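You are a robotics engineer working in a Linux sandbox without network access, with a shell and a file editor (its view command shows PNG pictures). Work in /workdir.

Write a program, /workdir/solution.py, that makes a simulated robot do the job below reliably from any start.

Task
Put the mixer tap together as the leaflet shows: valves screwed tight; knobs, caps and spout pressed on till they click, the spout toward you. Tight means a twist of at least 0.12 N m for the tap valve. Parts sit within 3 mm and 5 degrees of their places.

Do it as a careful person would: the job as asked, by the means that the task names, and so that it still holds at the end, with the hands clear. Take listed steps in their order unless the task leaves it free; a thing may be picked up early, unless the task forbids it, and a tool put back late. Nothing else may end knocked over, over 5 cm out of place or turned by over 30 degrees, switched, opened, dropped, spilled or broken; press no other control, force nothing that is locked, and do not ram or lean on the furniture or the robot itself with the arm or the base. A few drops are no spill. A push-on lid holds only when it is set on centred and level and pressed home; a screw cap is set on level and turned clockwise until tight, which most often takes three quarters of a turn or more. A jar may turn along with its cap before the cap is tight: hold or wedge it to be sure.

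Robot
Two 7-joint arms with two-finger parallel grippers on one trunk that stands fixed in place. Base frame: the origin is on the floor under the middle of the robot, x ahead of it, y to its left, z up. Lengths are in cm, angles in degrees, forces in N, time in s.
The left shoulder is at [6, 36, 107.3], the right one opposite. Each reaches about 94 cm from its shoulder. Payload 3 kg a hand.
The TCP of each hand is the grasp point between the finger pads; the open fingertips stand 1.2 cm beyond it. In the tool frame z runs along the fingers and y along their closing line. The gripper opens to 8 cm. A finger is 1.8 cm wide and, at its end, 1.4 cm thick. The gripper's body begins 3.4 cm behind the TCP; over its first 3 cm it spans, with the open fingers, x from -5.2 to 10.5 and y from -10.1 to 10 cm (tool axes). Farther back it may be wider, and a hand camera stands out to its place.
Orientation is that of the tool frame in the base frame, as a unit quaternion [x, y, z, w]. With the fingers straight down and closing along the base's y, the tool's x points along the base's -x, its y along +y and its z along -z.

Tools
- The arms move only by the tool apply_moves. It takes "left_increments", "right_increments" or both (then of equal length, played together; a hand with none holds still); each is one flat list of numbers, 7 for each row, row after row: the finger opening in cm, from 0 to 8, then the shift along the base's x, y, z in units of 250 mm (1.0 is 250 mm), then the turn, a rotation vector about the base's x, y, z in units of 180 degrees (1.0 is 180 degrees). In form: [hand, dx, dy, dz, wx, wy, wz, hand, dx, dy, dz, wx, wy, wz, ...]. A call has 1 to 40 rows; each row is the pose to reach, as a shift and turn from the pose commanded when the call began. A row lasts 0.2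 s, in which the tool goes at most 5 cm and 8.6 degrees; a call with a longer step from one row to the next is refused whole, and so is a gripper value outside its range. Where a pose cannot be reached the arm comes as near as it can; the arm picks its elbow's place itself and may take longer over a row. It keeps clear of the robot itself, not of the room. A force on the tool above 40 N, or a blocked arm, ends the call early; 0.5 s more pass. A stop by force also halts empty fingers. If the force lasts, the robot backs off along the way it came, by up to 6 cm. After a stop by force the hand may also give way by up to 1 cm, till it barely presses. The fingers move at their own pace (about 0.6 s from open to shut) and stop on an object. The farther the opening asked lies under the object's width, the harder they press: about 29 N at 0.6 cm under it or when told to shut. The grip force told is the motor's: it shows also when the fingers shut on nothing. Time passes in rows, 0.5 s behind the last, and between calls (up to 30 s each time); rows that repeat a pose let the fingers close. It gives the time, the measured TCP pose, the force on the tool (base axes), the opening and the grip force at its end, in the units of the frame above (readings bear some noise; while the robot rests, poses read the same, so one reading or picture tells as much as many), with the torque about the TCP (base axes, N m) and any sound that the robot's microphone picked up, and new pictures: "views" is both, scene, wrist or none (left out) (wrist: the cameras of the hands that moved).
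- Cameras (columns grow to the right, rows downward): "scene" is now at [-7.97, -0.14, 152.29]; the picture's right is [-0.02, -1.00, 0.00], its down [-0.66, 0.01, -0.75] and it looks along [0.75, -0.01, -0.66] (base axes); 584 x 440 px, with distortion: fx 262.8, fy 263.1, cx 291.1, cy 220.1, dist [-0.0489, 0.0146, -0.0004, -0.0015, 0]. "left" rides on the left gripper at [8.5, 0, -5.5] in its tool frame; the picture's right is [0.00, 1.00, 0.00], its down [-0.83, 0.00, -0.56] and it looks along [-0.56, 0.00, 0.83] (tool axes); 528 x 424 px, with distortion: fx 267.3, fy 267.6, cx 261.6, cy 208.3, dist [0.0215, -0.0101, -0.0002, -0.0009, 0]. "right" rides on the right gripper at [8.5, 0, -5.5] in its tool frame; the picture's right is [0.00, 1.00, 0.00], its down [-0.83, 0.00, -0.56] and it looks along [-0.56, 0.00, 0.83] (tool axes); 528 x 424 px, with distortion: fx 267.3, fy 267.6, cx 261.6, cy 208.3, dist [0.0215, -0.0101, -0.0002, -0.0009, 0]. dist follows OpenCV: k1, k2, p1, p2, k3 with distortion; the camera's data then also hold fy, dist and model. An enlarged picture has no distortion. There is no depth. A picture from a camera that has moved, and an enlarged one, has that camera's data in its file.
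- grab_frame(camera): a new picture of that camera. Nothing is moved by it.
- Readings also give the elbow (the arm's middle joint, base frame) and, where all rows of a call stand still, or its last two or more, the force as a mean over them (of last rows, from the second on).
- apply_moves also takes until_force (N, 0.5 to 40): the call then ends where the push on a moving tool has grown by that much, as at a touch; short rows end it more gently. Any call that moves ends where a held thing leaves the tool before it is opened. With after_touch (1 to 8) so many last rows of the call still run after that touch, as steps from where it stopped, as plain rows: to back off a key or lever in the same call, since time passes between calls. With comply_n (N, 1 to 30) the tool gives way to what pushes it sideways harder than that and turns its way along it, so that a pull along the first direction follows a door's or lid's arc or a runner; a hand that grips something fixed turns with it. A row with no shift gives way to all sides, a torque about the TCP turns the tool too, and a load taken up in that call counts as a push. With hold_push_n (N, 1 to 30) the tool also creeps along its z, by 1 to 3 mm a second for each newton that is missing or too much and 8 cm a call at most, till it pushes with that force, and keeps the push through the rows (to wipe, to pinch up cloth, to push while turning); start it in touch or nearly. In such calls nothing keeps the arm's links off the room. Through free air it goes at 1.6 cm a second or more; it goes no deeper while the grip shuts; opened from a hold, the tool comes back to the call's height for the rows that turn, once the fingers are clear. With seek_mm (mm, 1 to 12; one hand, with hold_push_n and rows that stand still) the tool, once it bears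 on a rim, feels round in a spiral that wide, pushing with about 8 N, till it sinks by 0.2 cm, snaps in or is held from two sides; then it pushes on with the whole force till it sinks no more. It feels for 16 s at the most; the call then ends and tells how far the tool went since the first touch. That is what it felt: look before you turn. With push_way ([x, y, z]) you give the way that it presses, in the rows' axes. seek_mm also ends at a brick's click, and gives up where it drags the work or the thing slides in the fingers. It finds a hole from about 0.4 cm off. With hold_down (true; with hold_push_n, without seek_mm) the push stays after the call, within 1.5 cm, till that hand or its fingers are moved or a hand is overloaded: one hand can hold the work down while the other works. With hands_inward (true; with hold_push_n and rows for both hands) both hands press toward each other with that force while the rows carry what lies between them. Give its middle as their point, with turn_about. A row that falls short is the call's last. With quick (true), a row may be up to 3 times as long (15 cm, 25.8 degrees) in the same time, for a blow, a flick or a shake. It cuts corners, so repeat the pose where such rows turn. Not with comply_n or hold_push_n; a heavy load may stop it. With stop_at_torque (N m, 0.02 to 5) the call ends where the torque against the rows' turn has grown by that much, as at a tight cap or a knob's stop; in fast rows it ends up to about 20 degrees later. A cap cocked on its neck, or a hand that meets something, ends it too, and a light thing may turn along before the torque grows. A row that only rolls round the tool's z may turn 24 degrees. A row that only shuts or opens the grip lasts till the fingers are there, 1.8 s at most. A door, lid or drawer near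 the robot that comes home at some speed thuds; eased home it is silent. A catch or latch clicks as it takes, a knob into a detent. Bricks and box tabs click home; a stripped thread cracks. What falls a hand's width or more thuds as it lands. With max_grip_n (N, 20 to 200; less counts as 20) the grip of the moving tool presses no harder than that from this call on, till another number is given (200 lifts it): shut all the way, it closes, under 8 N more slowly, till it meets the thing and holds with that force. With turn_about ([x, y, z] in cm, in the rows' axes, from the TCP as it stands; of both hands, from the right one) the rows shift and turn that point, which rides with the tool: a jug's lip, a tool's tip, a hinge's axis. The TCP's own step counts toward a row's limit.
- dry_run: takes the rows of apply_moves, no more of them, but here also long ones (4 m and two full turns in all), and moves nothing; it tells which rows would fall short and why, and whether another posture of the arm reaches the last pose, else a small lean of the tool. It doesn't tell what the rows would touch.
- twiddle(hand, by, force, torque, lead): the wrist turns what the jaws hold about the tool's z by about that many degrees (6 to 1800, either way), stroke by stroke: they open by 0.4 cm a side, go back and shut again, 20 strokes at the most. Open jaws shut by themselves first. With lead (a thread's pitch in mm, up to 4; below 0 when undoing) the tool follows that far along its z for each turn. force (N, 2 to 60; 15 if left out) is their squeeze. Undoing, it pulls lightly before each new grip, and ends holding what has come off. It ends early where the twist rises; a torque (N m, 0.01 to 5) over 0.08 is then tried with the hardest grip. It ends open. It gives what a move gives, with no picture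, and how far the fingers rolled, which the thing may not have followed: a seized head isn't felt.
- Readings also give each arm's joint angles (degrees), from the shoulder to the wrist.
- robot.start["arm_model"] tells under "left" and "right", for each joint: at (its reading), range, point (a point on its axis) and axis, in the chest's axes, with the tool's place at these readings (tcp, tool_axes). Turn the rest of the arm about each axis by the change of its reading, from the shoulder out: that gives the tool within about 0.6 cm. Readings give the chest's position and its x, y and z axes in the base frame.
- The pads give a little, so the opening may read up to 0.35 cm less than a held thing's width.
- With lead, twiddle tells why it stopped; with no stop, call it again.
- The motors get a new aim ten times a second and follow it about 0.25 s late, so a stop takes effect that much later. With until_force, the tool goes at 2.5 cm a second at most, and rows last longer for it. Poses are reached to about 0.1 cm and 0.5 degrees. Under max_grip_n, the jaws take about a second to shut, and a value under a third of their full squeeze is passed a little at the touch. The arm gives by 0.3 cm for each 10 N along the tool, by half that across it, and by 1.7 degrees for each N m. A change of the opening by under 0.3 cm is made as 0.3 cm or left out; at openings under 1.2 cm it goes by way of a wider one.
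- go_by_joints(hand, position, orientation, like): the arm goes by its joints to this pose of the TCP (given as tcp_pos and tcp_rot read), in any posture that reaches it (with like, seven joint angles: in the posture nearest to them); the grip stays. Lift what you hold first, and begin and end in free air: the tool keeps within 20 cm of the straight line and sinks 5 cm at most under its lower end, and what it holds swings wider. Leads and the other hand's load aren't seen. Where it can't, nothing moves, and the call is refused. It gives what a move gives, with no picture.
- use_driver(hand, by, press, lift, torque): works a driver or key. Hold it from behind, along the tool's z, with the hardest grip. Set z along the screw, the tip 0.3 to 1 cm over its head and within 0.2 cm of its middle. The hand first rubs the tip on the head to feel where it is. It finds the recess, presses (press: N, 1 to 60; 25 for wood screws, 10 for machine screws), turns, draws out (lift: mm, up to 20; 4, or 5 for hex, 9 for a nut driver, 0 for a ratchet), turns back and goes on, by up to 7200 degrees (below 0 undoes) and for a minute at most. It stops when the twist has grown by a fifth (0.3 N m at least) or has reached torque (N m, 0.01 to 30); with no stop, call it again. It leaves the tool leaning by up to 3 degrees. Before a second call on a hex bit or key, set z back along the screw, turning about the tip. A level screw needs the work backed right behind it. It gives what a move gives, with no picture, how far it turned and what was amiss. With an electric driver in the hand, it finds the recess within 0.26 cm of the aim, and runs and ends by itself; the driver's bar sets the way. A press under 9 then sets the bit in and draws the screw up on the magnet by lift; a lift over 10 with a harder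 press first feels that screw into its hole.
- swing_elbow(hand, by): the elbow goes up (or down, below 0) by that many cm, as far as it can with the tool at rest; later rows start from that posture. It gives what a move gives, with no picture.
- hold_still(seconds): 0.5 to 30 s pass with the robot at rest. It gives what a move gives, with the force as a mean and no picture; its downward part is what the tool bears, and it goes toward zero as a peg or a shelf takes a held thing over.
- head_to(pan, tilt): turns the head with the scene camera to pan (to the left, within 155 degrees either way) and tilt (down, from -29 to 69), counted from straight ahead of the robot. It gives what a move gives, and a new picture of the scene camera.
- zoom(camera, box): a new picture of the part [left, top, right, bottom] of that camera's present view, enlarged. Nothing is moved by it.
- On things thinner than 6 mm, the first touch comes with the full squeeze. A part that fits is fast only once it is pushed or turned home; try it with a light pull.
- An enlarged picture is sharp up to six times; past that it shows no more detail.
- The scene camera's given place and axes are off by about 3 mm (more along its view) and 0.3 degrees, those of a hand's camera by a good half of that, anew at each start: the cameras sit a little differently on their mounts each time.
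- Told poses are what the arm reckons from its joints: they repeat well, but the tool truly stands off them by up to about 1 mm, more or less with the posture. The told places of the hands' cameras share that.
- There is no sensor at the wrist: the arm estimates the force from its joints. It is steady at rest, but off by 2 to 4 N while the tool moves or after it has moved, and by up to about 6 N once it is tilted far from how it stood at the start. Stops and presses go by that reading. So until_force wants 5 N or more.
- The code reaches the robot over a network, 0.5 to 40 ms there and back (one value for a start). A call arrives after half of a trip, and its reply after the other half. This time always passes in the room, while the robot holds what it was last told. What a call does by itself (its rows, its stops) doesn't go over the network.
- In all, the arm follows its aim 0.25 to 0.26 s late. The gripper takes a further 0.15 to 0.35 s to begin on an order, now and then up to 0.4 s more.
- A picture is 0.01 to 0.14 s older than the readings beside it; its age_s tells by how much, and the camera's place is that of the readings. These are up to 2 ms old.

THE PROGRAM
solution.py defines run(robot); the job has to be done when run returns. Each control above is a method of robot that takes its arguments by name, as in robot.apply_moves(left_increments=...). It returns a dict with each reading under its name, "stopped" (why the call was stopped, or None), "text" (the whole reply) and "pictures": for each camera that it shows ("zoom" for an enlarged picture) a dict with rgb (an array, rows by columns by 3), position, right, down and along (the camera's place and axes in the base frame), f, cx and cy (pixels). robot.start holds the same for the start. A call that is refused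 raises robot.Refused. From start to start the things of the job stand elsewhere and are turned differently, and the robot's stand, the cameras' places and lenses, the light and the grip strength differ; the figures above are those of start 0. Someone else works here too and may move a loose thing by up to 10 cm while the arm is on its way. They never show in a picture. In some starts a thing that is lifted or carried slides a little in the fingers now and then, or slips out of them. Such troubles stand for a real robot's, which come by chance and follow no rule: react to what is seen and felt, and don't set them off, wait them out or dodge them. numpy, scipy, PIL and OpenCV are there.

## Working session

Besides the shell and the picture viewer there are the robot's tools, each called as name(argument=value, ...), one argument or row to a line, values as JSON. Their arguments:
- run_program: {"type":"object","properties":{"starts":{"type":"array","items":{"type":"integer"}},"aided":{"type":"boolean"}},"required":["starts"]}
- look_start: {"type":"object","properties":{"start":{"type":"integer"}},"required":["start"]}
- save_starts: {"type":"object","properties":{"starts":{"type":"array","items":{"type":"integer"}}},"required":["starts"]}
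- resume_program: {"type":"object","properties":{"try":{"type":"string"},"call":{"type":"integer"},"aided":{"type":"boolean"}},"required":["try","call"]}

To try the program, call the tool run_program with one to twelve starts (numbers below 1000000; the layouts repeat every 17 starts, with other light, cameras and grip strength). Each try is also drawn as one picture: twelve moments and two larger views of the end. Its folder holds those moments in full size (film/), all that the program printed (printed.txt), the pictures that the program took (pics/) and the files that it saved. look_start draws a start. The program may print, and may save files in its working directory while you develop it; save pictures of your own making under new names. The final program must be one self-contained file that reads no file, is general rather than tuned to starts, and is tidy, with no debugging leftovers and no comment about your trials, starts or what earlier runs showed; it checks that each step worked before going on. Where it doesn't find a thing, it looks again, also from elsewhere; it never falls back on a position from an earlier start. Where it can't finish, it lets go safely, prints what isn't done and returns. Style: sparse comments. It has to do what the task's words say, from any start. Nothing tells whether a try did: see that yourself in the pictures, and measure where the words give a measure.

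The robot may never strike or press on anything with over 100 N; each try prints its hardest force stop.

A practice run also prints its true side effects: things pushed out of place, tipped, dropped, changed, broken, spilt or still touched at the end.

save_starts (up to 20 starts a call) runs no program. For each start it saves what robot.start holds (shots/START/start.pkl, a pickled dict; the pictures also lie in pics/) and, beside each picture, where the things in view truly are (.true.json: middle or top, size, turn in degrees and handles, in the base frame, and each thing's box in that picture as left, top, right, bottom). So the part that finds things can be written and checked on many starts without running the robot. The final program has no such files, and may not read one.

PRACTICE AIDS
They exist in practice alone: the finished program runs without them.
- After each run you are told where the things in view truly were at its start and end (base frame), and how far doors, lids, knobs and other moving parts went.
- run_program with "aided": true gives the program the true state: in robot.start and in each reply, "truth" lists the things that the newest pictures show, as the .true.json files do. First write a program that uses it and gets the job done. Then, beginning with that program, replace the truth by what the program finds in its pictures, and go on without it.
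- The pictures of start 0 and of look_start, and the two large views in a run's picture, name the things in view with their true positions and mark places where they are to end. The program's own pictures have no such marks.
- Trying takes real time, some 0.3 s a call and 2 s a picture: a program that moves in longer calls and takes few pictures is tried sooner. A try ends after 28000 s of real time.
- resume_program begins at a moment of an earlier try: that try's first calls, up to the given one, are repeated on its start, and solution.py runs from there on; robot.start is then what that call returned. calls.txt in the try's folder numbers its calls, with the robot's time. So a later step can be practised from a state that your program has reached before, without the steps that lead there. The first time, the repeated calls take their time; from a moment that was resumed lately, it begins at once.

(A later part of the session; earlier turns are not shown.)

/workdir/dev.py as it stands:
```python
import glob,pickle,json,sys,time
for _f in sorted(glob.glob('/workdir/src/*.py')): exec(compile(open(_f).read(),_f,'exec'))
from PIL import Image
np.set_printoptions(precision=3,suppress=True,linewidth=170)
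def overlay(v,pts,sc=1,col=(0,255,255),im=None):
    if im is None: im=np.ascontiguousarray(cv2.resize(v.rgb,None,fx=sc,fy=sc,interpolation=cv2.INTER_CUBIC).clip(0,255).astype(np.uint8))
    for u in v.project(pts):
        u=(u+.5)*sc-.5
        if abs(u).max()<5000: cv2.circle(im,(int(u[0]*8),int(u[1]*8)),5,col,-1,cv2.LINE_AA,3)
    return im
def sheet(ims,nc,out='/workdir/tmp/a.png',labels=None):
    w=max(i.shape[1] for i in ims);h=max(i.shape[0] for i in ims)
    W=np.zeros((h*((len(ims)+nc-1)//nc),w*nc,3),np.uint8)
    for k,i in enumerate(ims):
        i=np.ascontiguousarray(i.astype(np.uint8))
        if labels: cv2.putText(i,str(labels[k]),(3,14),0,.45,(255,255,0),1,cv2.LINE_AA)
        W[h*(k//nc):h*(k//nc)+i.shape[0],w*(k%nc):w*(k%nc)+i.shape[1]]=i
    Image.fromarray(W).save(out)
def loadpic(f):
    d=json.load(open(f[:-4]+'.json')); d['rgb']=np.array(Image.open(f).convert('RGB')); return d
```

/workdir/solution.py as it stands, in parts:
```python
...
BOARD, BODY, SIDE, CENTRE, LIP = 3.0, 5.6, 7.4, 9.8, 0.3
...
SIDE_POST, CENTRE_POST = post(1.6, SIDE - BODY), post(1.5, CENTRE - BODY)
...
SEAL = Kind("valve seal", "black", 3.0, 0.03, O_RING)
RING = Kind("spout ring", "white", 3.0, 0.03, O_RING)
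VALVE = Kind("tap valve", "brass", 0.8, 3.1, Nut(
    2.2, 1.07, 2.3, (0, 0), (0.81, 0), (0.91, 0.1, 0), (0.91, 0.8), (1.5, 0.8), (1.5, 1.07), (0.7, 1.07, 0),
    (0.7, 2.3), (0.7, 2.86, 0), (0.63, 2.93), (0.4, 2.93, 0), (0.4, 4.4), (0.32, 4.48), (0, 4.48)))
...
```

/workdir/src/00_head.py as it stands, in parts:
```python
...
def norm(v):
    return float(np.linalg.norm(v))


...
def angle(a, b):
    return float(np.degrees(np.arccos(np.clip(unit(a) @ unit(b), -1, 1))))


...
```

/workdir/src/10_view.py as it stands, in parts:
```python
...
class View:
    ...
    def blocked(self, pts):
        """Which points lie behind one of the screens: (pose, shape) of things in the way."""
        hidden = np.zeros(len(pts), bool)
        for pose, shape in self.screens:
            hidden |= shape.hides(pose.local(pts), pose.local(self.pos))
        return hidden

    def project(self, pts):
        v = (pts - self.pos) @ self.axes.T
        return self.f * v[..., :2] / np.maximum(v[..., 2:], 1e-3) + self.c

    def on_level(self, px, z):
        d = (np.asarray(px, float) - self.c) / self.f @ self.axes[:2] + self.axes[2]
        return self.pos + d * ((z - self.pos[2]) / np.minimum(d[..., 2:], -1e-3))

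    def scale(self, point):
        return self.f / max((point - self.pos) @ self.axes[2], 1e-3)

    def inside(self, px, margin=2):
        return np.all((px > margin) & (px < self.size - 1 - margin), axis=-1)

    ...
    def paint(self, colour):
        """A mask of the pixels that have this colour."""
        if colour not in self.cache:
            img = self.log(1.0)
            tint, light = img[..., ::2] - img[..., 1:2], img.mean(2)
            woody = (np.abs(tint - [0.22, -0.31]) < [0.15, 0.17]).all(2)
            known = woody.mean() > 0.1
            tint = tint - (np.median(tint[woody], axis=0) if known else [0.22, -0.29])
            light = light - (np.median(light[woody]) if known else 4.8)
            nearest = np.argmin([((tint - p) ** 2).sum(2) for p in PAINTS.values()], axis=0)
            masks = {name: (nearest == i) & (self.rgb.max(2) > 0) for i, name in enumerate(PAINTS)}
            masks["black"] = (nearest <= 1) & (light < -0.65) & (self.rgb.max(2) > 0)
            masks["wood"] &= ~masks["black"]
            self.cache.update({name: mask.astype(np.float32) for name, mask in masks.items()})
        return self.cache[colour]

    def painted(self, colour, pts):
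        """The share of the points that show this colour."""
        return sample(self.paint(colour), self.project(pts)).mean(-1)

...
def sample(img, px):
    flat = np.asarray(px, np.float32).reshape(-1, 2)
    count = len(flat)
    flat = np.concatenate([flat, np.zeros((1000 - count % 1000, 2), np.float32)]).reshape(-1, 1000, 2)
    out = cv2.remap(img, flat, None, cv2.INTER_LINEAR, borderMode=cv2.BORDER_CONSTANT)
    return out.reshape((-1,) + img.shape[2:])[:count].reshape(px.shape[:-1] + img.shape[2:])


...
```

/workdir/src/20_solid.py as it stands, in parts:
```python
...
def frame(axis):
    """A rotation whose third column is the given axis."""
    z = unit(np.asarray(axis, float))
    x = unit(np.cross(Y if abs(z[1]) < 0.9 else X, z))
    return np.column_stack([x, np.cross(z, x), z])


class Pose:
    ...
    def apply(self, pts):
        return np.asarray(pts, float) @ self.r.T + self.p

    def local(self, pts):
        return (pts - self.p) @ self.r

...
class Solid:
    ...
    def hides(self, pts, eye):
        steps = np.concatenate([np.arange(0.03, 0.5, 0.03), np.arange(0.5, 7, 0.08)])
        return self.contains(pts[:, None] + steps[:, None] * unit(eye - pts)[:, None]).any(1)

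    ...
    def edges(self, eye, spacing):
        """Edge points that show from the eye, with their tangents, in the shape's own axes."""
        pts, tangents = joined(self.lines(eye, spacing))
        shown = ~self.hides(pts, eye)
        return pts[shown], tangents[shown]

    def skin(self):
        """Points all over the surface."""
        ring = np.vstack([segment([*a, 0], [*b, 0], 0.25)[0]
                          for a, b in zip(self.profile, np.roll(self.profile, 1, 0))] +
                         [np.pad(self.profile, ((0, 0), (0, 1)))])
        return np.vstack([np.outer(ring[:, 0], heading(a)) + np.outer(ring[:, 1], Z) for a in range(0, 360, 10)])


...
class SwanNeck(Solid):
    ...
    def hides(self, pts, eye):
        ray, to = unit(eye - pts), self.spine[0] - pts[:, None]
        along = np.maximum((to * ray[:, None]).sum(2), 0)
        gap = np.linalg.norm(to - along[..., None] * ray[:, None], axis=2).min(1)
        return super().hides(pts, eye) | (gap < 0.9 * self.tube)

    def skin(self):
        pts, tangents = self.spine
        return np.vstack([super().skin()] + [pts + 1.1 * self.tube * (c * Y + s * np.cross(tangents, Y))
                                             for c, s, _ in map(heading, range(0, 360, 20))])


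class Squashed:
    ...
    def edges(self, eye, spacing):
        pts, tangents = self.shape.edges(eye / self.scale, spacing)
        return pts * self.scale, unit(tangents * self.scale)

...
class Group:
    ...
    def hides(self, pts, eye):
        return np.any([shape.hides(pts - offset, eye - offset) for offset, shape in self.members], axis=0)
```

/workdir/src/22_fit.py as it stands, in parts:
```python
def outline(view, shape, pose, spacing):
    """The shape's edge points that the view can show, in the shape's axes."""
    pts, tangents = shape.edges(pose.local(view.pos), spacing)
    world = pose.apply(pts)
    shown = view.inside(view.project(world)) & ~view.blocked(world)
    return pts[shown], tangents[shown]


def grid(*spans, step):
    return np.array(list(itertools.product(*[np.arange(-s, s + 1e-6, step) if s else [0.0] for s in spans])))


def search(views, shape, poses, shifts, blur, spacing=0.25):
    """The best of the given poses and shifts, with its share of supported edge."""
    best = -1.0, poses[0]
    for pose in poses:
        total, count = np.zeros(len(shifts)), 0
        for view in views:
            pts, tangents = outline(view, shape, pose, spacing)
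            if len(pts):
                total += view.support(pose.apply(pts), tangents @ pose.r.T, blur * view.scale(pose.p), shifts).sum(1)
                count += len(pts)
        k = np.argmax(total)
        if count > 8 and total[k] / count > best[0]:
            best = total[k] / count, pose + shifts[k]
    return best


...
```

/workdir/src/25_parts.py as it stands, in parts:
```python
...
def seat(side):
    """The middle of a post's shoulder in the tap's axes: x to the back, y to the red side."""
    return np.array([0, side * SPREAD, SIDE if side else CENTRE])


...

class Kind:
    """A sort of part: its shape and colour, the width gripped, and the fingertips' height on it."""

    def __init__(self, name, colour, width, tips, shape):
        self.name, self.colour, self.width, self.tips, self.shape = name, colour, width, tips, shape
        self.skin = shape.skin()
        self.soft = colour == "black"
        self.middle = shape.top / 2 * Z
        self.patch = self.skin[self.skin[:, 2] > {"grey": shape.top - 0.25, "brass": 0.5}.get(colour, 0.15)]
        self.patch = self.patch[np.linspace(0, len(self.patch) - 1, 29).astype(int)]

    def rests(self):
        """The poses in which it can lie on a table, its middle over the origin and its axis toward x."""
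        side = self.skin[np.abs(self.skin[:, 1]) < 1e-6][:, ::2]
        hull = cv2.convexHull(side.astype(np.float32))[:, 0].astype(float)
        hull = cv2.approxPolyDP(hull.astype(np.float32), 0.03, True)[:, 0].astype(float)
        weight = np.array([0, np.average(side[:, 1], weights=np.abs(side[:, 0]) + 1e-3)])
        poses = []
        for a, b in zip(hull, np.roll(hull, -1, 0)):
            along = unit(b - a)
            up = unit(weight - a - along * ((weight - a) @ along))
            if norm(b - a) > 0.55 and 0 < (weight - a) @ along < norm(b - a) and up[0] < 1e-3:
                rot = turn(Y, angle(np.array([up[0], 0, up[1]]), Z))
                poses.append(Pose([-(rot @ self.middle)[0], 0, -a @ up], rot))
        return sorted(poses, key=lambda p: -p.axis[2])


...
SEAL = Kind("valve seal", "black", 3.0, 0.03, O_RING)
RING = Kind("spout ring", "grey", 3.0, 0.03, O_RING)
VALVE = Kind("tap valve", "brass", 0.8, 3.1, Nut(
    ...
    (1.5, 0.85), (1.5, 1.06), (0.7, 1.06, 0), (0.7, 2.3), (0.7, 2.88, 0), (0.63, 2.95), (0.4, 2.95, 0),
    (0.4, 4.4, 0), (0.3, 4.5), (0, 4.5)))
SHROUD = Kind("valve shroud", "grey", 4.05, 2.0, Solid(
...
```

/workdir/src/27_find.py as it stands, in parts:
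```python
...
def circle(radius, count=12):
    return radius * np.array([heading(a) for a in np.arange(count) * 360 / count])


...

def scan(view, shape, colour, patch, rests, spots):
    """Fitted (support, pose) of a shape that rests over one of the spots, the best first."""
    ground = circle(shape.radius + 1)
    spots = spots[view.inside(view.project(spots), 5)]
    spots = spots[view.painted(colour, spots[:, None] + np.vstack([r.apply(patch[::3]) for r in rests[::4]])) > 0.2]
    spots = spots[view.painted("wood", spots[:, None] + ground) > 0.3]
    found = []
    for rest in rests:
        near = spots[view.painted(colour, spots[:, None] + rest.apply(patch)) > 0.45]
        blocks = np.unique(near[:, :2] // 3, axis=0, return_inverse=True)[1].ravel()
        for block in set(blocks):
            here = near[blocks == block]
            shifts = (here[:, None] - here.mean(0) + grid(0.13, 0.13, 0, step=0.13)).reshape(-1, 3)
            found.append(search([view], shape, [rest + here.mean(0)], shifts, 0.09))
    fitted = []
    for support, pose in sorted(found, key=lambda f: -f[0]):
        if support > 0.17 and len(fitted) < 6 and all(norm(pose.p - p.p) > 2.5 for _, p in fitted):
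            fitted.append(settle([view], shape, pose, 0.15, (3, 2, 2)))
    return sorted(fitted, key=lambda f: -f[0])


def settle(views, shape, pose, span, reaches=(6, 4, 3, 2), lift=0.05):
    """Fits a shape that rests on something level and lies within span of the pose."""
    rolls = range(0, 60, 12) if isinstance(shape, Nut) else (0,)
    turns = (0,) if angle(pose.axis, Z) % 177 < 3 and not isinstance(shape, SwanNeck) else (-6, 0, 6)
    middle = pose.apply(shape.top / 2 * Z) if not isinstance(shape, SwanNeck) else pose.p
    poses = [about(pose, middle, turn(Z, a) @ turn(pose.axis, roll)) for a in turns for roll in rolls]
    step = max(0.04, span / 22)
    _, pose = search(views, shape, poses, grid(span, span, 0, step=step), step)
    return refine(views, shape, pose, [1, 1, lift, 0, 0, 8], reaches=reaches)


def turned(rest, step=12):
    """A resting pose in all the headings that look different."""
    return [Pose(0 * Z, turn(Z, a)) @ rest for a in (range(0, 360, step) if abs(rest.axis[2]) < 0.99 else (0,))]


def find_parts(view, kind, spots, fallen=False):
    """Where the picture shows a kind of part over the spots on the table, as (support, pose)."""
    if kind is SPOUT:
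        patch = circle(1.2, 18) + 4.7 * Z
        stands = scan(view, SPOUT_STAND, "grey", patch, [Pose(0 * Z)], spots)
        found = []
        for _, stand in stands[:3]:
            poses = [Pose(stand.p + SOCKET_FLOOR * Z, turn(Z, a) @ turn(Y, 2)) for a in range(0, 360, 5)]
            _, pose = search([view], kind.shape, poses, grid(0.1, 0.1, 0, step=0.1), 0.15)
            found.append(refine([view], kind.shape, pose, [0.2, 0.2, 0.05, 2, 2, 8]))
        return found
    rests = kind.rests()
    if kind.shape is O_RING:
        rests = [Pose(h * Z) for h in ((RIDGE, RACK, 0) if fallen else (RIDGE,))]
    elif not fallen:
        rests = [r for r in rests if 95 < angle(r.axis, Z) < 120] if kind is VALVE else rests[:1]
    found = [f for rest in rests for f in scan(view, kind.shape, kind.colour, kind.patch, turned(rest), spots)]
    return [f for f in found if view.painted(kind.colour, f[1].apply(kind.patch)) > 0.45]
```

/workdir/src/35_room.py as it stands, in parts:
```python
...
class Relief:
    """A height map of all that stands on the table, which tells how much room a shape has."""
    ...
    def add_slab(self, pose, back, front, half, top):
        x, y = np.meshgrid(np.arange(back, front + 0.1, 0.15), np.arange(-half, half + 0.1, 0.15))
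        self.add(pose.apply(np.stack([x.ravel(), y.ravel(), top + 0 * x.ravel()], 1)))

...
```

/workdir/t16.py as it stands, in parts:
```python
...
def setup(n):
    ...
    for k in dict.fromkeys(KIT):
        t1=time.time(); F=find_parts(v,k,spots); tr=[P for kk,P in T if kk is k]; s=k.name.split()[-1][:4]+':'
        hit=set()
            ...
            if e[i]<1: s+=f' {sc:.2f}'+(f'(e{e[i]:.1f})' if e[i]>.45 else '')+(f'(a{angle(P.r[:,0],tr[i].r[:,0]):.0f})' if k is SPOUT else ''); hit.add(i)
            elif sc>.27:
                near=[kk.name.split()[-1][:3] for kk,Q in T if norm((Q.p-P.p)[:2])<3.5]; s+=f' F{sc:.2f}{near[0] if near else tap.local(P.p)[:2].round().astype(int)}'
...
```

View /workdir/tmp/a.png

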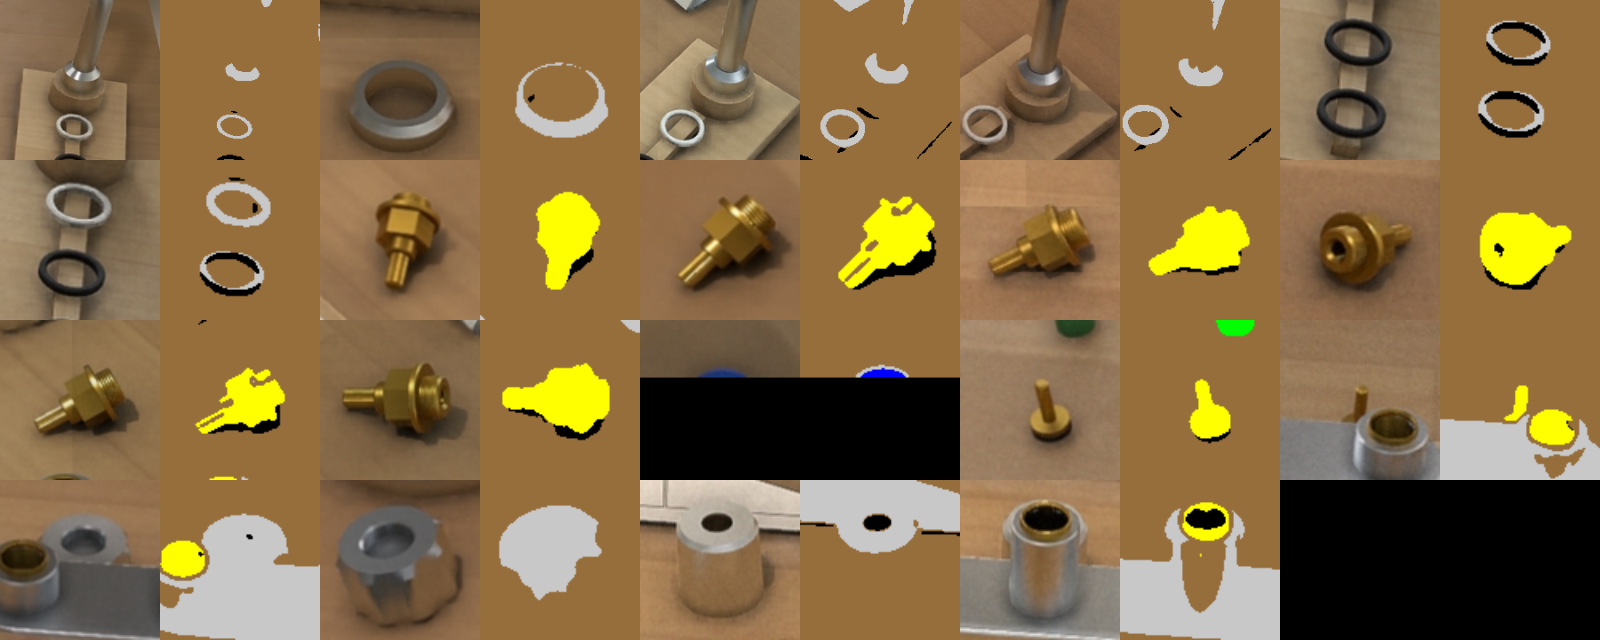

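```bash
cd /workdir && python - <<'E'
s=open('src/10_view.py').read()
s=s.replace('''            masks["black"] = (nearest <= 1) & (light < -0.65) & (self.rgb.max(2) > 0)
            masks["wood"] &= ~masks["black"]
''','''            size = max(3, int(self.scale(self.pos + 0.5 * self.reach * self.axes[2]) * 0.6)) | 1
            around = cv2.morphologyEx(light, cv2.MORPH_CLOSE, np.ones((size, size), np.uint8))
            masks["black"] = (nearest <= 1) & (light < around - 0.35) & (light < -0.25)
            masks["white"] = masks["grey"] & ~masks["black"]
''').replace('''size = max(3, int(self.scale(self.pos + 0.5 * self.reach * self.axes[2]) * 0.6)) | 1
            around = cv2.morphologyEx(light, cv2.MORPH_CLOSE, np.ones((size, size), np.uint8))''','''around = cv2.morphologyEx(light, cv2.MORPH_CLOSE, np.ones((41, 41), np.uint8))''')
open('src/10_view.py','w').write(s)
s=open('src/25_parts.py').read()
s=s.replace('RING = Kind("spout ring", "grey"','RING = Kind("spout ring", "white"')
s=s.replace('''        self.patch = self.skin[self.skin[:, 2] > {"grey": shape.top - 0.25, "brass": 0.5}.get(colour, 0.15)]
        self.patch = self.patch[np.linspace(0, len(self.patch) - 1, 29).astype(int)]
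''','''        patch = self.skin[self.skin[:, 2] > (shape.top - 0.45 if colour == "grey" else 0.15)]
        self.patch = patch[np.linspace(0, len(patch) - 1, 47).astype(int)]
''')
open('src/25_parts.py','w').write(s)
s=open('src/22_fit.py').read()
s=s.replace('def search(views, shape, poses, shifts, blur, spacing=0.25):','def search(views, shape, poses, shifts, blur, bonus=0.0, spacing=0.25):')
s=s.replace('''        k = np.argmax(total)
        if count > 8 and total[k] / count > best[0]:
            best = total[k] / count, pose + shifts[k]''','''        total = total / max(count, 1) + bonus
        k = np.argmax(total)
        if count > 8 and total[k] > best[0]:
            best = total[k], pose + shifts[k]''')
open('src/22_fit.py','w').write(s)
s=open('src/27_find.py').read()
a=s.index('def scan('); b=s.index('def settle(')
s=s[:a]+'''def scan(view, shape, colour, patch, rests, spots):
    """Fitted (support, pose) of a shape that rests over one of the spots, the best first."""
    least, weight = (0.3, 0.1) if colour == "grey" else (0.45, 0.6)
    spots = spots[view.inside(view.project(spots), 5)]
    spots = spots[view.painted(colour, spots[:, None] + np.vstack([r.apply(patch[::3]) for r in rests[::4]])) > 0.15]
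    spots = spots[view.painted("wood", spots[:, None] + circle(shape.radius + 1)) > 0.3]
    spots = spots[~view.blocked(spots + rests[0].apply(patch.mean(0)))]
    found = []
    for rest in rests:
        near = spots[view.painted(colour, spots[:, None] + rest.apply(patch)) > least]
        blocks = np.unique(near[:, :2] // 3, axis=0, return_inverse=True)[1].ravel()
        for block in set(blocks):
            here = near[blocks == block]
            pose = rest + here.mean(0)
            shifts = (here[:, None] - here.mean(0) + grid(0.13, 0.13, 0, step=0.13)).reshape(-1, 3)
            bonus = weight * (view.painted(colour, shifts[:, None] + pose.apply(patch)) - 0.7)
            support, pose = search([view], shape, [pose], shifts, 0.09, bonus)
            found.append((support * shown_share(view, shape, pose), pose))
    fitted = []
    for support, pose in sorted(found, key=lambda f: -f[0]):
        if support > 0.17 and len(fitted) < 6 and all(norm(pose.p - p.p) > 2.5 for _, p in fitted):
            support, pose = settle([view], shape, pose, 0.2, (3, 2, 2))
            if view.painted(colour, pose.apply(patch)) > least:
                fitted.append((support * shown_share(view, shape, pose), pose))
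    return sorted(fitted, key=lambda f: -f[0])


def shown_share(view, shape, pose):
    """One if the view shows most of the shape's edges, less if it doesn't."""
    whole = len(shape.edges(pose.local(view.pos), 0.4)[0])
    return min(1.0, len(outline(view, shape, pose, 0.4)[0]) / (0.8 * whole + 1e-9))


'''+s[b:]
s=s.replace('''    found = [f for rest in rests for f in scan(view, kind.shape, kind.colour, kind.patch, turned(rest), spots)]
    return [f for f in found if view.painted(kind.colour, f[1].apply(kind.patch)) > 0.45]''','''    return [f for rest in rests for f in scan(view, kind.shape, kind.colour, kind.patch, turned(rest), spots)]''')
open('src/27_find.py','w').write(s)
s=open('src/20_solid.py').read()
s=s.replace("return np.any([shape.hides(pts - offset, eye - offset) for offset, shape in self.members], axis=0)","return np.any([shape.hides(pts - offset, eye - offset) for offset, shape in self.members], axis=0)")
open('src/20_solid.py','w').write(s)
E
sed -i 's/elif sc>.27:/elif sc>.3:/' t16.py
(python t16.py 0 1 2 3 4 5 6 7 8 > tmp/o1 & python t16.py 9 10 11 12 13 14 15 16 > tmp/o2; wait; cat tmp/o1 tmp/o2)
```

```text
0 inse: 0.73|coll: 0.65 F0.33kno F0.33kno|jump: 0.47 0.45|seal: 0.59 0.57 F0.38col|ring: 0.54|valv: 0.41 0.31|shro: 0.61 0.53|knob: 0.51 0.49 F0.45col F0.39shr F0.35shr|cap: 0.53|cap: 0.62|spou: 0.43(a172) 17
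1 inse: 0.70|coll: 0.58|jump: 0.50 0.48|seal: 0.58 0.57|ring: 0.57(e0.5)|valv: 0.36 0.22|shro: 0.63 0.56 F0.40kno|knob: 0.66 0.53 F0.37col F0.33shr F0.31shr|cap: 0.53|cap: 0.73|spou: 0.57(a2) 14
2 inse: 0.74|coll: 0.64 F0.30kno|jump: 0.51(e0.5) 0.49|seal: 0.57(e0.5) 0.57(e0.5) F0.40col|ring: MISS|valv: 0.47 0.36|shro: 0.65 0.56|knob: 0.59 0.53 F0.41col F0.38shr F0.33shr|cap: 0.58|cap: 0.58|spou: 0.44(e0.5)(a2) 17
3 inse: 0.72|coll: 0.58 F0.31kno|jump: 0.53 0.52|seal: 0.58 0.57 F0.39col|ring: 0.58|valv: 0.50 0.33|shro: 0.61 0.60 F0.32col|knob: 0.58 0.54 F0.39col F0.37shr F0.36shr|cap: 0.58|cap: 0.72|spou: 0.45(a3) 17
4 inse: 0.69|coll: 0.63 F0.30kno|jump: 0.46 0.43|seal: 0.55 0.55 F0.39col|ring: 0.54|valv: 0.31 0.28|shro: 0.62 0.52 F0.40kno F0.39kno F0.34col|knob: 0.68 0.66 F0.43col F0.35shr F0.30shr|cap: 0.62|cap: 0.56|spou: 0.38(a174) 19
5 inse: 0.69|coll: 0.68|jump: 0.49 0.48|seal: 0.59 0.59|ring: 0.56 F0.31shr|valv: 0.43 MISS|shro: 0.66 0.62 F0.30kno|knob: 0.54(e0.5) F0.45shr F0.43col F0.35shr F0.33rin MISS|cap: 0.65|cap: 0.70|spou: 0.44(e0.5)(a178) 17
6 inse: 0.71(e0.6)|coll: 0.63|jump: 0.45 0.45|seal: 0.59 0.58|ring: 0.55|valv: 0.38(e0.7) 0.26|shro: 0.62(e0.5) 0.51 F0.37kno F0.34col F0.31kno|knob: 0.65 0.56 F0.43shr F0.40col F0.35shr|cap: 0.54(e0.5)|cap: 0.72|spou: 0.36(a3) 19
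7 inse: 0.67|coll: 0.62 F0.31kno|jump: 0.47 MISS|seal: 0.58 0.57 F0.40col|ring: 0.56|valv: 0.35 0.28|shro: 0.64 0.55 F0.41kno F0.37kno F0.33col|knob: 0.67 0.61 F0.40col F0.38shr F0.37shr F0.31rin|cap: 0.61|cap: 0.62|spou: 0.42(a3) 26
8 inse: 0.69|coll: 0.66 F0.32kno|jump: 0.50 0.47|seal: 0.58 0.57 F0.38col|ring: 0.58|valv: 0.46 MISS|shro: 0.57 0.55 F0.38col|knob: 0.55 F0.47col 0.46 F0.38shr F0.32shr F0.32rin|cap: 0.62|cap: 0.61|spou: 0.35(a2) 24
9 inse: 0.73|coll: 0.64 F0.32kno|jump: 0.51 0.48|seal: 0.58 0.58 F0.39col|ring: 0.56|valv: 0.40 0.38|shro: 0.63 0.59 F0.33col F0.31kno|knob: 0.53 F0.44shr 0.43 F0.38col F0.36shr|cap: 0.65|cap: 0.69|spou: 0.31(a3) 16
10 inse: 0.67|coll: 0.65 F0.31shr|jump: 0.45 0.45|seal: 0.58 0.58 F0.40col|ring: 0.57|valv: 0.29 MISS|shro: 0.61 0.60|knob: 0.63 0.55 F0.46col F0.43shr F0.38shr F0.32rin|cap: 0.62|cap: MISS|spou: 0.41(a2) 15
11 inse: 0.73|coll: 0.60|jump: 0.49 0.46|seal: 0.57(e0.5) 0.57(e0.5) F0.40col|ring: 0.54|valv: 0.38 0.29|shro: 0.41 F0.35col F0.32kno MISS|knob: 0.55 0.55 F0.39col|cap: 0.65|cap: 0.44|spou: 0.42(a157) 18
12 inse: 0.66|coll: 0.62|jump: 0.46 0.44|seal: 0.58 0.58|ring: MISS|valv: 0.34 0.30|shro: 0.63 0.52 F0.41kno|knob: 0.64 0.51 F0.41col F0.39shr F0.36shr|cap: 0.60|cap: 0.69|spou: 0.36(a3) 18
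13 inse: 0.72|coll: 0.63|jump: 0.52 0.47|seal: 0.59 0.59|ring: 0.57|valv: 0.48 0.36|shro: 0.63 0.61 F0.39kno F0.38kno F0.37col|knob: 0.60 0.60 F0.43col F0.35shr F0.34rin|cap: 0.51|cap: 0.63|spou: 0.35(a2) 17
14 inse: 0.70|coll: 0.58|jump: 0.49 0.48|seal: 0.58 0.58|ring: 0.59|valv: 0.38 0.28|shro: 0.64 0.59 F0.39kno F0.37kno F0.30col|knob: 0.64 0.61 F0.37shr F0.36col F0.32shr F0.31rin|cap: 0.58|cap: 0.63|spou: 0.45(a2) 17
15 inse: 0.72|coll: 0.64|jump: 0.49 0.42|seal: 0.59 0.57 F0.40col|ring: 0.54|valv: 0.44 0.42|shro: 0.64 0.61 F0.43kno F0.37kno F0.36col|knob: 0.60 0.60 F0.41col F0.33rin|cap: 0.56|cap: 0.69|spou: 0.45(a2) 18
16 inse: 0.64|coll: 0.63 F0.31kno F0.30kno|jump: 0.49(e0.5) 0.40|seal: 0.58(e0.5) 0.57(e0.5)|ring: 0.56(e0.5)|valv: 0.32 0.28|shro: 0.62 0.49 F0.39kno F0.31col F0.30kno|knob: 0.63 0.53 F0.44col F0.43shr F0.41shr F0.34rin|cap: 0.61|cap: 0.69|spou: 0.30(a3) 26
```

```bash
cd /workdir && cat > t17.py <<'E'
from t16 import *
ims=[]
for n in (1,5,6,8,10):
    d,T,v,tap=setup(n); spots=tap.apply(grid(22,44,0,step=.39)); F=find_parts(v,VALVE,spots)
    for kk,P in T:
        if kk is VALVE:
            s,Q=settle([v],VALVE.shape,P,.6,(3,2,2))
            f=min(F,key=lambda f:norm(f[1].apply(VALVE.middle)-P.apply(VALVE.middle)))
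            print(n,round(s,2),v.painted('brass',Q.apply(VALVE.patch)).round(2),round(f[0],2),v.painted('brass',f[1].apply(VALVE.patch)).round(2),round(angle(f[1].axis,P.axis)),(f[1].p-P.p).round(1))
            u=(v.project(P.apply(2*Z))*3).astype(int); w=130
            for R in (Q,f[1]): ims.append(overlay(v,R.apply(outline(v,VALVE.shape,R,.15)[0]),3)[u[1]-w:u[1]+w,u[0]-w:u[0]+w])
sheet(ims,6)
E
python t17.py
```

```text
1 0.37 0.97 0.36 0.96 1 [ 0.2 -0.  -0. ]
1 0.22 0.8 0.22 0.8 1 [ 0.1 -0.2 -0. ]
5 0.44 0.95 0.43 0.91 3 [ 0.2  0.2 -0. ]
5 0.22 0.87 0.17 0.81 98 [-1.6  1.3 -0. ]
6 0.4 0.89 0.38 0.8 14 [-0.5 -0.6 -0. ]
6 0.25 0.83 0.26 0.86 1 [-0.  -0.4 -0. ]
8 0.25 0.92 0.23 0.88 96 [-1.9  1.  -0. ]
8 0.46 0.96 0.46 0.95 2 [-0.  -0.2 -0. ]
10 0.18 0.67 0.16 0.82 91 [-2.2  0.6 -0. ]
10 0.29 0.97 0.29 0.95 1 [ 0.3  0.1 -0. ]
```

View /workdir/tmp/a.png

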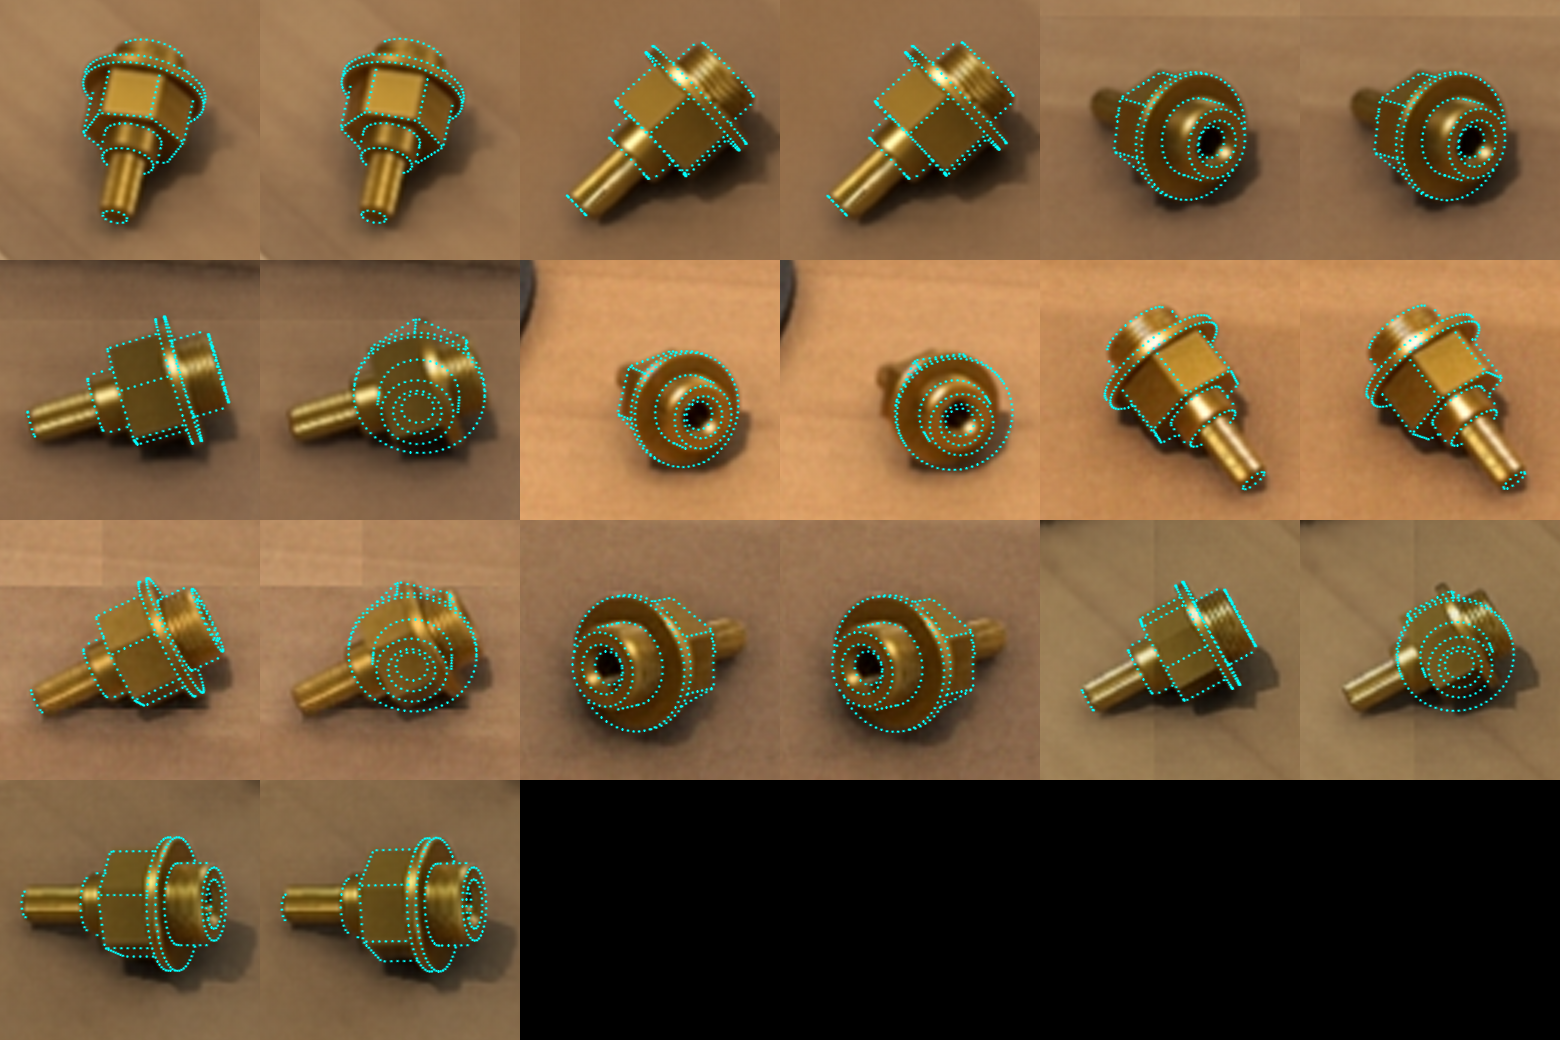

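```bash
cd /workdir && python - <<'E'
s=open('src/25_parts.py').read()
s=s.replace("(0.4, 4.4, 0), (0.3, 4.5)","(0.4, 4.4), (0.3, 4.5)")
open('src/25_parts.py','w').write(s)
s=open('src/27_find.py').read()
a=s.index('def scan('); b=s.index('def shown_share(')
s=s[:a]+'''def colour_fit(view, colour, pts, shifts=np.zeros((1, 3))):
    """For each shift, a bonus for the colour being on the points and not around them."""
    inside = view.painted(colour, shifts[:, None] + pts)
    if colour in ("grey", "white"):
        return 0.1 * (inside - 0.7)
    middle = pts.mean(0)
    across = frame(view.pos - middle)[:, :2]
    cells = grid(3.2, 3.2, step=0.4)
    gap = np.linalg.norm(cells[:, None] - (pts - middle) @ across, axis=2).min(1)
    halo = middle + cells[(gap > 0.45) & (gap < 1.3)] @ across.T
    return 0.6 * (inside - 0.7) - 1.5 * view.painted(colour, shifts[:, None] + halo)


def scan(view, shape, colour, patch, rests, spots):
    """Fitted (merit, pose) of a shape that rests over one of the spots, the best first."""
    least = 0.3 if colour in ("grey", "white") else 0.45
    spots = spots[view.inside(view.project(spots), 5)]
    spots = spots[view.painted(colour, spots[:, None] + np.vstack([r.apply(patch[::3]) for r in rests[::4]])) > 0.15]
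    spots = spots[view.painted("wood", spots[:, None] + circle(shape.radius + 1)) > 0.3]
    spots = spots[~view.blocked(spots + rests[0].apply(patch.mean(0)))]
    found = []
    for rest in rests:
        near = spots[view.painted(colour, spots[:, None] + rest.apply(patch)) > least]
        blocks = np.unique(near[:, :2] // 3, axis=0, return_inverse=True)[1].ravel()
        for block in set(blocks):
            here = near[blocks == block]
            pose = rest + here.mean(0)
            shifts = (here[:, None] - here.mean(0) + grid(0.13, 0.13, 0, step=0.13)).reshape(-1, 3)
            found.append(search([view], shape, [pose], shifts, 0.09, colour_fit(view, colour, pose.apply(patch), shifts)))
    fitted = []
    for merit, pose in sorted(found, key=lambda f: -f[0]):
        if merit > 0.17 and len(fitted) < 6 and all(norm(pose.p - p.p) > 2.5 for _, p in fitted):
            if shown_share(view, shape, pose) > 0.5:
                support, pose = settle([view], shape, pose, 0.2, (3, 2, 2))
                merit = support * shown_share(view, shape, pose) + colour_fit(view, colour, pose.apply(patch))[0]
                fitted.append((merit, pose))
    return sorted(fitted, key=lambda f: -f[0])


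'''+s[b:]
open('src/27_find.py','w').write(s)
E
sed -i 's/elif sc>.3:/elif sc>.3 and not any(sc<s2 and norm((P.p-P2.p)[:2])<4 for s2,P2 in ALL):/; s/        t1=time.time(); F=find_parts(v,k,spots);/        F=FF[k];/; s/out=\[\]$/out=[]; FF={k:find_parts(v,k,spots) for k in dict.fromkeys(KIT)}; ALL=sum(FF.values(),[])/' t16.py
sed -i 's/^def true_things(truth):\n    out=\[\]/&/' t12.py
(python t16.py 0 1 2 3 4 5 6 7 8 > tmp/o1 & python t16.py 9 10 11 12 13 14 15 16 > tmp/o2; wait; cat tmp/o1 tmp/o2)
```

```text
0 inse: 0.89|coll: 0.62|jump: 0.62 0.57|seal: 0.57 0.52|ring: 0.52|valv: 0.54 0.39|shro: 0.62 0.53|knob: 0.51 0.49|cap: 0.70|cap: 0.71|spou: 0.43(a172) 21
1 inse: 0.84|coll: 0.58|jump: 0.60 0.58|seal: 0.53 0.53|ring: 0.60(e0.5)|valv: 0.49 MISS|shro: 0.66 0.58|knob: 0.68 0.54|cap: 0.68|cap: 0.86|spou: 0.57(a2) 17
2 inse: 0.89|coll: 0.62|jump: 0.67(e0.5) 0.66|seal: 0.60(e0.5) 0.58(e0.5)|ring: 0.52(e0.6)|valv: 0.57 0.41|shro: 0.66 0.56|knob: 0.59 0.53|cap: 0.74|cap: 0.69|spou: 0.44(e0.5)(a2) 21
3 inse: 0.89|coll: 0.58|jump: 0.67 0.66|seal: 0.63 0.51|ring: 0.59|valv: 0.64 0.39|shro: 0.63 0.63|knob: 0.60 0.56|cap: 0.73|cap: 0.83|spou: 0.45(a3) 21
4 inse: 0.83|coll: 0.65|jump: 0.52 0.46|seal: 0.53 0.37|ring: 0.52|valv: 0.42 0.40|shro: 0.64 0.54|knob: 0.70 0.68|cap: 0.76|cap: 0.65|spou: 0.38(a174) 23
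5 inse: 0.83|coll: 0.67|jump: 0.59 0.56|seal: 0.56 0.49|ring: 0.56 F0.37[9 0]|valv: 0.48 0.25|shro: 0.68 0.63 F0.30kno|knob: 0.56(e0.5) MISS|cap: 0.83|cap: 0.84|spou: 0.44(e0.5)(a178) 15
6 inse: 0.85(e0.6)|coll: 0.62|jump: 0.62 0.61|seal: 0.58 0.52|ring: 0.54(e0.5)|valv: 0.42(e0.5) MISS|shro: 0.63(e0.5) 0.54|knob: 0.66 0.57|cap: 0.70(e0.5)|cap: 0.87|spou: 0.36(a3) 17
7 inse: 0.80|coll: 0.63|jump: 0.55 MISS|seal: 0.61 0.53|ring: 0.57|valv: 0.45 0.40|shro: 0.67 0.57|knob: 0.69 0.63|cap: 0.78|cap: 0.74|spou: 0.42(a3) 19
8 inse: 0.83|coll: 0.68|jump: 0.64 0.58|seal: 0.54 0.53|ring: 0.59 F0.33[ 9 -1]|valv: 0.60 0.35|shro: 0.59 0.57|knob: 0.56 0.47|cap: 0.79|cap: 0.75|spou: 0.35(a2) 16
9 inse: 0.88|coll: 0.65|jump: 0.63 0.63|seal: 0.55 0.54|ring: 0.55|valv: 0.51 0.27|shro: 0.63 0.62|knob: 0.54 0.43|cap: 0.82|cap: 0.80|spou: 0.31(a3) 21
10 inse: 0.83|coll: 0.66|jump: 0.56 0.53|seal: 0.59 0.58|ring: 0.60|valv: 0.42 MISS|shro: 0.63 0.63|knob: 0.65 0.58|cap: 0.76|cap: MISS|spou: 0.41(a2) 20
11 inse: 0.88|coll: 0.60|jump: 0.66 0.62|seal: 0.55(e0.5) 0.48(e0.5)|ring: 0.53|valv: 0.50 0.38|shro: 0.43 MISS|knob: 0.56 0.56|cap: 0.82|cap: 0.42|spou: 0.42(a157) 23
12 inse: 0.80|coll: 0.62|jump: 0.62 0.56|seal: 0.57 0.49|ring: 0.54|valv: 0.44 0.37|shro: 0.63 0.53|knob: 0.66 0.51|cap: 0.77|cap: 0.81|spou: 0.36(a3) 23
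13 inse: 0.87|coll: 0.64|jump: 0.64 0.55|seal: 0.59 0.52|ring: 0.59|valv: 0.62 0.45|shro: 0.66 0.63|knob: 0.63 0.63|cap: 0.59|cap: 0.74|spou: 0.35(a2) 19
14 inse: 0.85|coll: 0.60|jump: 0.59 0.57|seal: 0.58 0.56|ring: 0.62|valv: 0.40 MISS|shro: 0.66 0.61|knob: 0.67 0.64|cap: 0.72|cap: 0.75|spou: 0.45(a2) 15
15 inse: 0.88|coll: 0.65|jump: 0.62 0.47|seal: 0.54 0.52|ring: 0.55|valv: 0.57 0.50|shro: 0.67 0.63|knob: 0.62 0.61|cap: 0.71|cap: 0.83|spou: 0.45(a2) 16
16 inse: 0.78|coll: 0.64|jump: 0.57(e0.5) 0.44|seal: 0.54(e0.5) 0.50(e0.5)|ring: 0.56(e0.5) F0.34[9 1]|valv: 0.43 0.38|shro: 0.64 0.52|knob: 0.66 0.54|cap: 0.76|cap: 0.83|spou: 0.30(a3) 20
```

```bash
cd /workdir && python - <<'E'
s=open('src/27_find.py').read()
s=s.replace("    inside = view.painted(colour, shifts[:, None] + pts)\n","    inside = view.painted(colour, shifts[:, None] + pts[::3])\n")
s=s.replace("r.apply(patch[::3])","r.apply(patch[::11])").replace("rest.apply(patch)) > least]","rest.apply(patch[::3])) > least]")
open('src/27_find.py','w').write(s)
s=open('src/25_parts.py').read()
s=s.replace("self.patch = patch[np.linspace(0, len(patch) - 1, 47).astype(int)]","self.patch = spread(patch, 130)")
s=s.replace('''class Kind:''','''def spread(pts, count):
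    """So many of the points, each as far as can be from those before it."""
    chosen, gap = [], np.linalg.norm(pts - pts.mean(0), axis=1)
    for _ in range(count):
        chosen.append(pts[np.argmax(gap)])
        gap = np.minimum(gap, np.linalg.norm(pts - chosen[-1], axis=1))
    return np.array(chosen)


class Kind:''')
open('src/25_parts.py','w').write(s)
s=open('src/27_find.py').read()
s=s.replace("pts[::3])\n","pts[:45])\n").replace("patch[::11]","patch[:12]").replace("rest.apply(patch[::3])","rest.apply(patch[:45])").replace("circle(1.2, 18) + 4.7 * Z","circle(1.2, 12) + 4.7 * Z")
open('src/27_find.py','w').write(s)
E
sed -i 's/for n in (1,5,6,8,10)/for n in (1,5,6,8,9,10,14)/; s/print(n,round(s,2),/print(n,colour_fit(v,"brass",Q.apply(VALVE.patch)),round(s,2),/' t17.py; python t17.py
```

```text
1 [0.139] 0.38 0.95 0.48 0.94 1 [ 0.2 -0.1 -0. ]
1 [0.018] 0.26 0.83 0.34 0.86 1 [ 0.1 -0.2 -0. ]
5 [0.152] 0.44 0.94 0.58 0.92 2 [ 0.2  0.2 -0. ]
5 [0.102] 0.21 0.9 0.29 0.88 1 [ 0.  -0.1 -0. ]
6 [0.122] 0.38 0.87 0.47 0.86 4 [-0.2 -0.5 -0. ]
6 [0.106] 0.26 0.86 0.34 0.88 1 [-0.  -0.4 -0. ]
8 [0.097] 0.27 0.94 0.41 0.94 1 [-0.1 -0.  -0. ]
8 [0.145] 0.46 0.96 0.61 0.94 1 [-0.1 -0.2 -0. ]
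9 [0.164] 0.41 0.98 0.59 0.97 2 [ 0.1 -0.1 -0. ]
9 [0.081] 0.34 0.91 0.47 0.92 1 [-0.1  0.1 -0.2]
10 [0.001] 0.18 0.74 0.26 0.77 1 [-0. -0. -0.]
10 [0.109] 0.31 0.96 0.43 0.95 1 [ 0.2  0.1 -0. ]
14 [0.116] 0.39 0.89 0.52 0.91 1 [-0.3 -0.3 -0. ]
14 [-0.044] 0.29 0.66 0.52 0.91 115 [25.7  8.3 -0. ]
```

```bash
cd /workdir && cat >> src/35_room.py <<'E'


def clutter(view, tap, known):
    """A relief of whatever else stands on the table. known: points on the things that are accounted for."""
    relief = Relief(tap.p[2])
    rows, cols = np.indices(Relief.SIZE)
    ground = np.dstack([np.dstack([cols, rows]) * Relief.CELL + Relief.ORIGIN, np.full(Relief.SIZE, relief.table)])

    def morph(mask, operation, cm):
        size = 2 * round(cm / Relief.CELL / 2) + 1
        return cv2.morphologyEx(mask, operation, cv2.getStructuringElement(cv2.MORPH_ELLIPSE, (size, size)))

    ours = np.zeros(Relief.SIZE, np.uint8)
    ours[relief.cells(view.on_level(view.project(known), relief.table))] = 1
    wood = morph(ours, cv2.MORPH_DILATE, 2.5) | (sample(view.paint("wood"), view.project(ground)) > 0.5)
    labels = cv2.connectedComponents(morph(wood, cv2.MORPH_OPEN, 3))[1]
    top = np.argwhere(labels == max(labels[relief.cells(tap.p)], 1))[:, ::-1]
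    table = cv2.fillConvexPoly(np.zeros_like(ours), cv2.convexHull(np.ascontiguousarray(top, np.int32)), 1)
    other = morph(morph(1 - wood, cv2.MORPH_OPEN, 0.5), cv2.MORPH_CLOSE, 4)
    standing = (other & morph(table, cv2.MORPH_ERODE, 3)) > 0
    relief.heights[standing] = relief.table + 6
    for height in range(2, 30, 2):
        behind = view.on_level(view.project(ground + height * Z), relief.table)
        standing &= other[relief.cells(behind)] > 0
        relief.heights[standing] = relief.table + max(height, 6)
    return relief
E
cat > t17.py <<'E'
from t16 import *
ims=[]
for n in [int(a) for a in sys.argv[1:]]:
    d,T,v,tap=setup(n); r=Relief(74); r.add_slab(tap,-4.8,4.8,11.5,BOARD); r.add_slab(tap,-2.6,2.6,10.2,BODY)
    known=np.vstack([P.apply(k.skin) for k,P in T]+[tap.apply(grid(4.7,11.4,0,step=.5)+h*Z) for h in (0,3)]+[tap.apply(grid(2.5,10,0,step=.5)+5.6*Z)]+[tap.apply(seat(s)+p.skin()) for s,p in ((0,CENTRE_POST),(1,SIDE_POST),(-1,SIDE_POST))])
    t0=time.time(); c=clutter(v,tap,known); print(time.time()-t0)
    rows,cols=np.indices(Relief.SIZE); g=np.dstack([np.dstack([cols,rows])*.25+Relief.ORIGIN,np.full(Relief.SIZE,74.)]); im=sample(v.rgb,v.project(g))
    h=c.heights; im[...,0]=np.where(h>0,255*(h-74)/28,im[...,0]); im[...,2]=np.where(h>0,255,im[...,2]); im[...,1]*=np.where(h>0,.5,1)
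    ims.append(im[130:620,80:460].transpose(1,0,2)[::-1,::-1])
sheet(ims,3)
E
python t17.py 0 1 3 4 9 10 13 15 16
```

```text
1.3706893920898438
1.1971421241760254
1.29891037940979
1.2198307514190674
1.3712286949157715
1.2253282070159912
1.2900621891021729
1.1803274154663086
1.298072338104248
```

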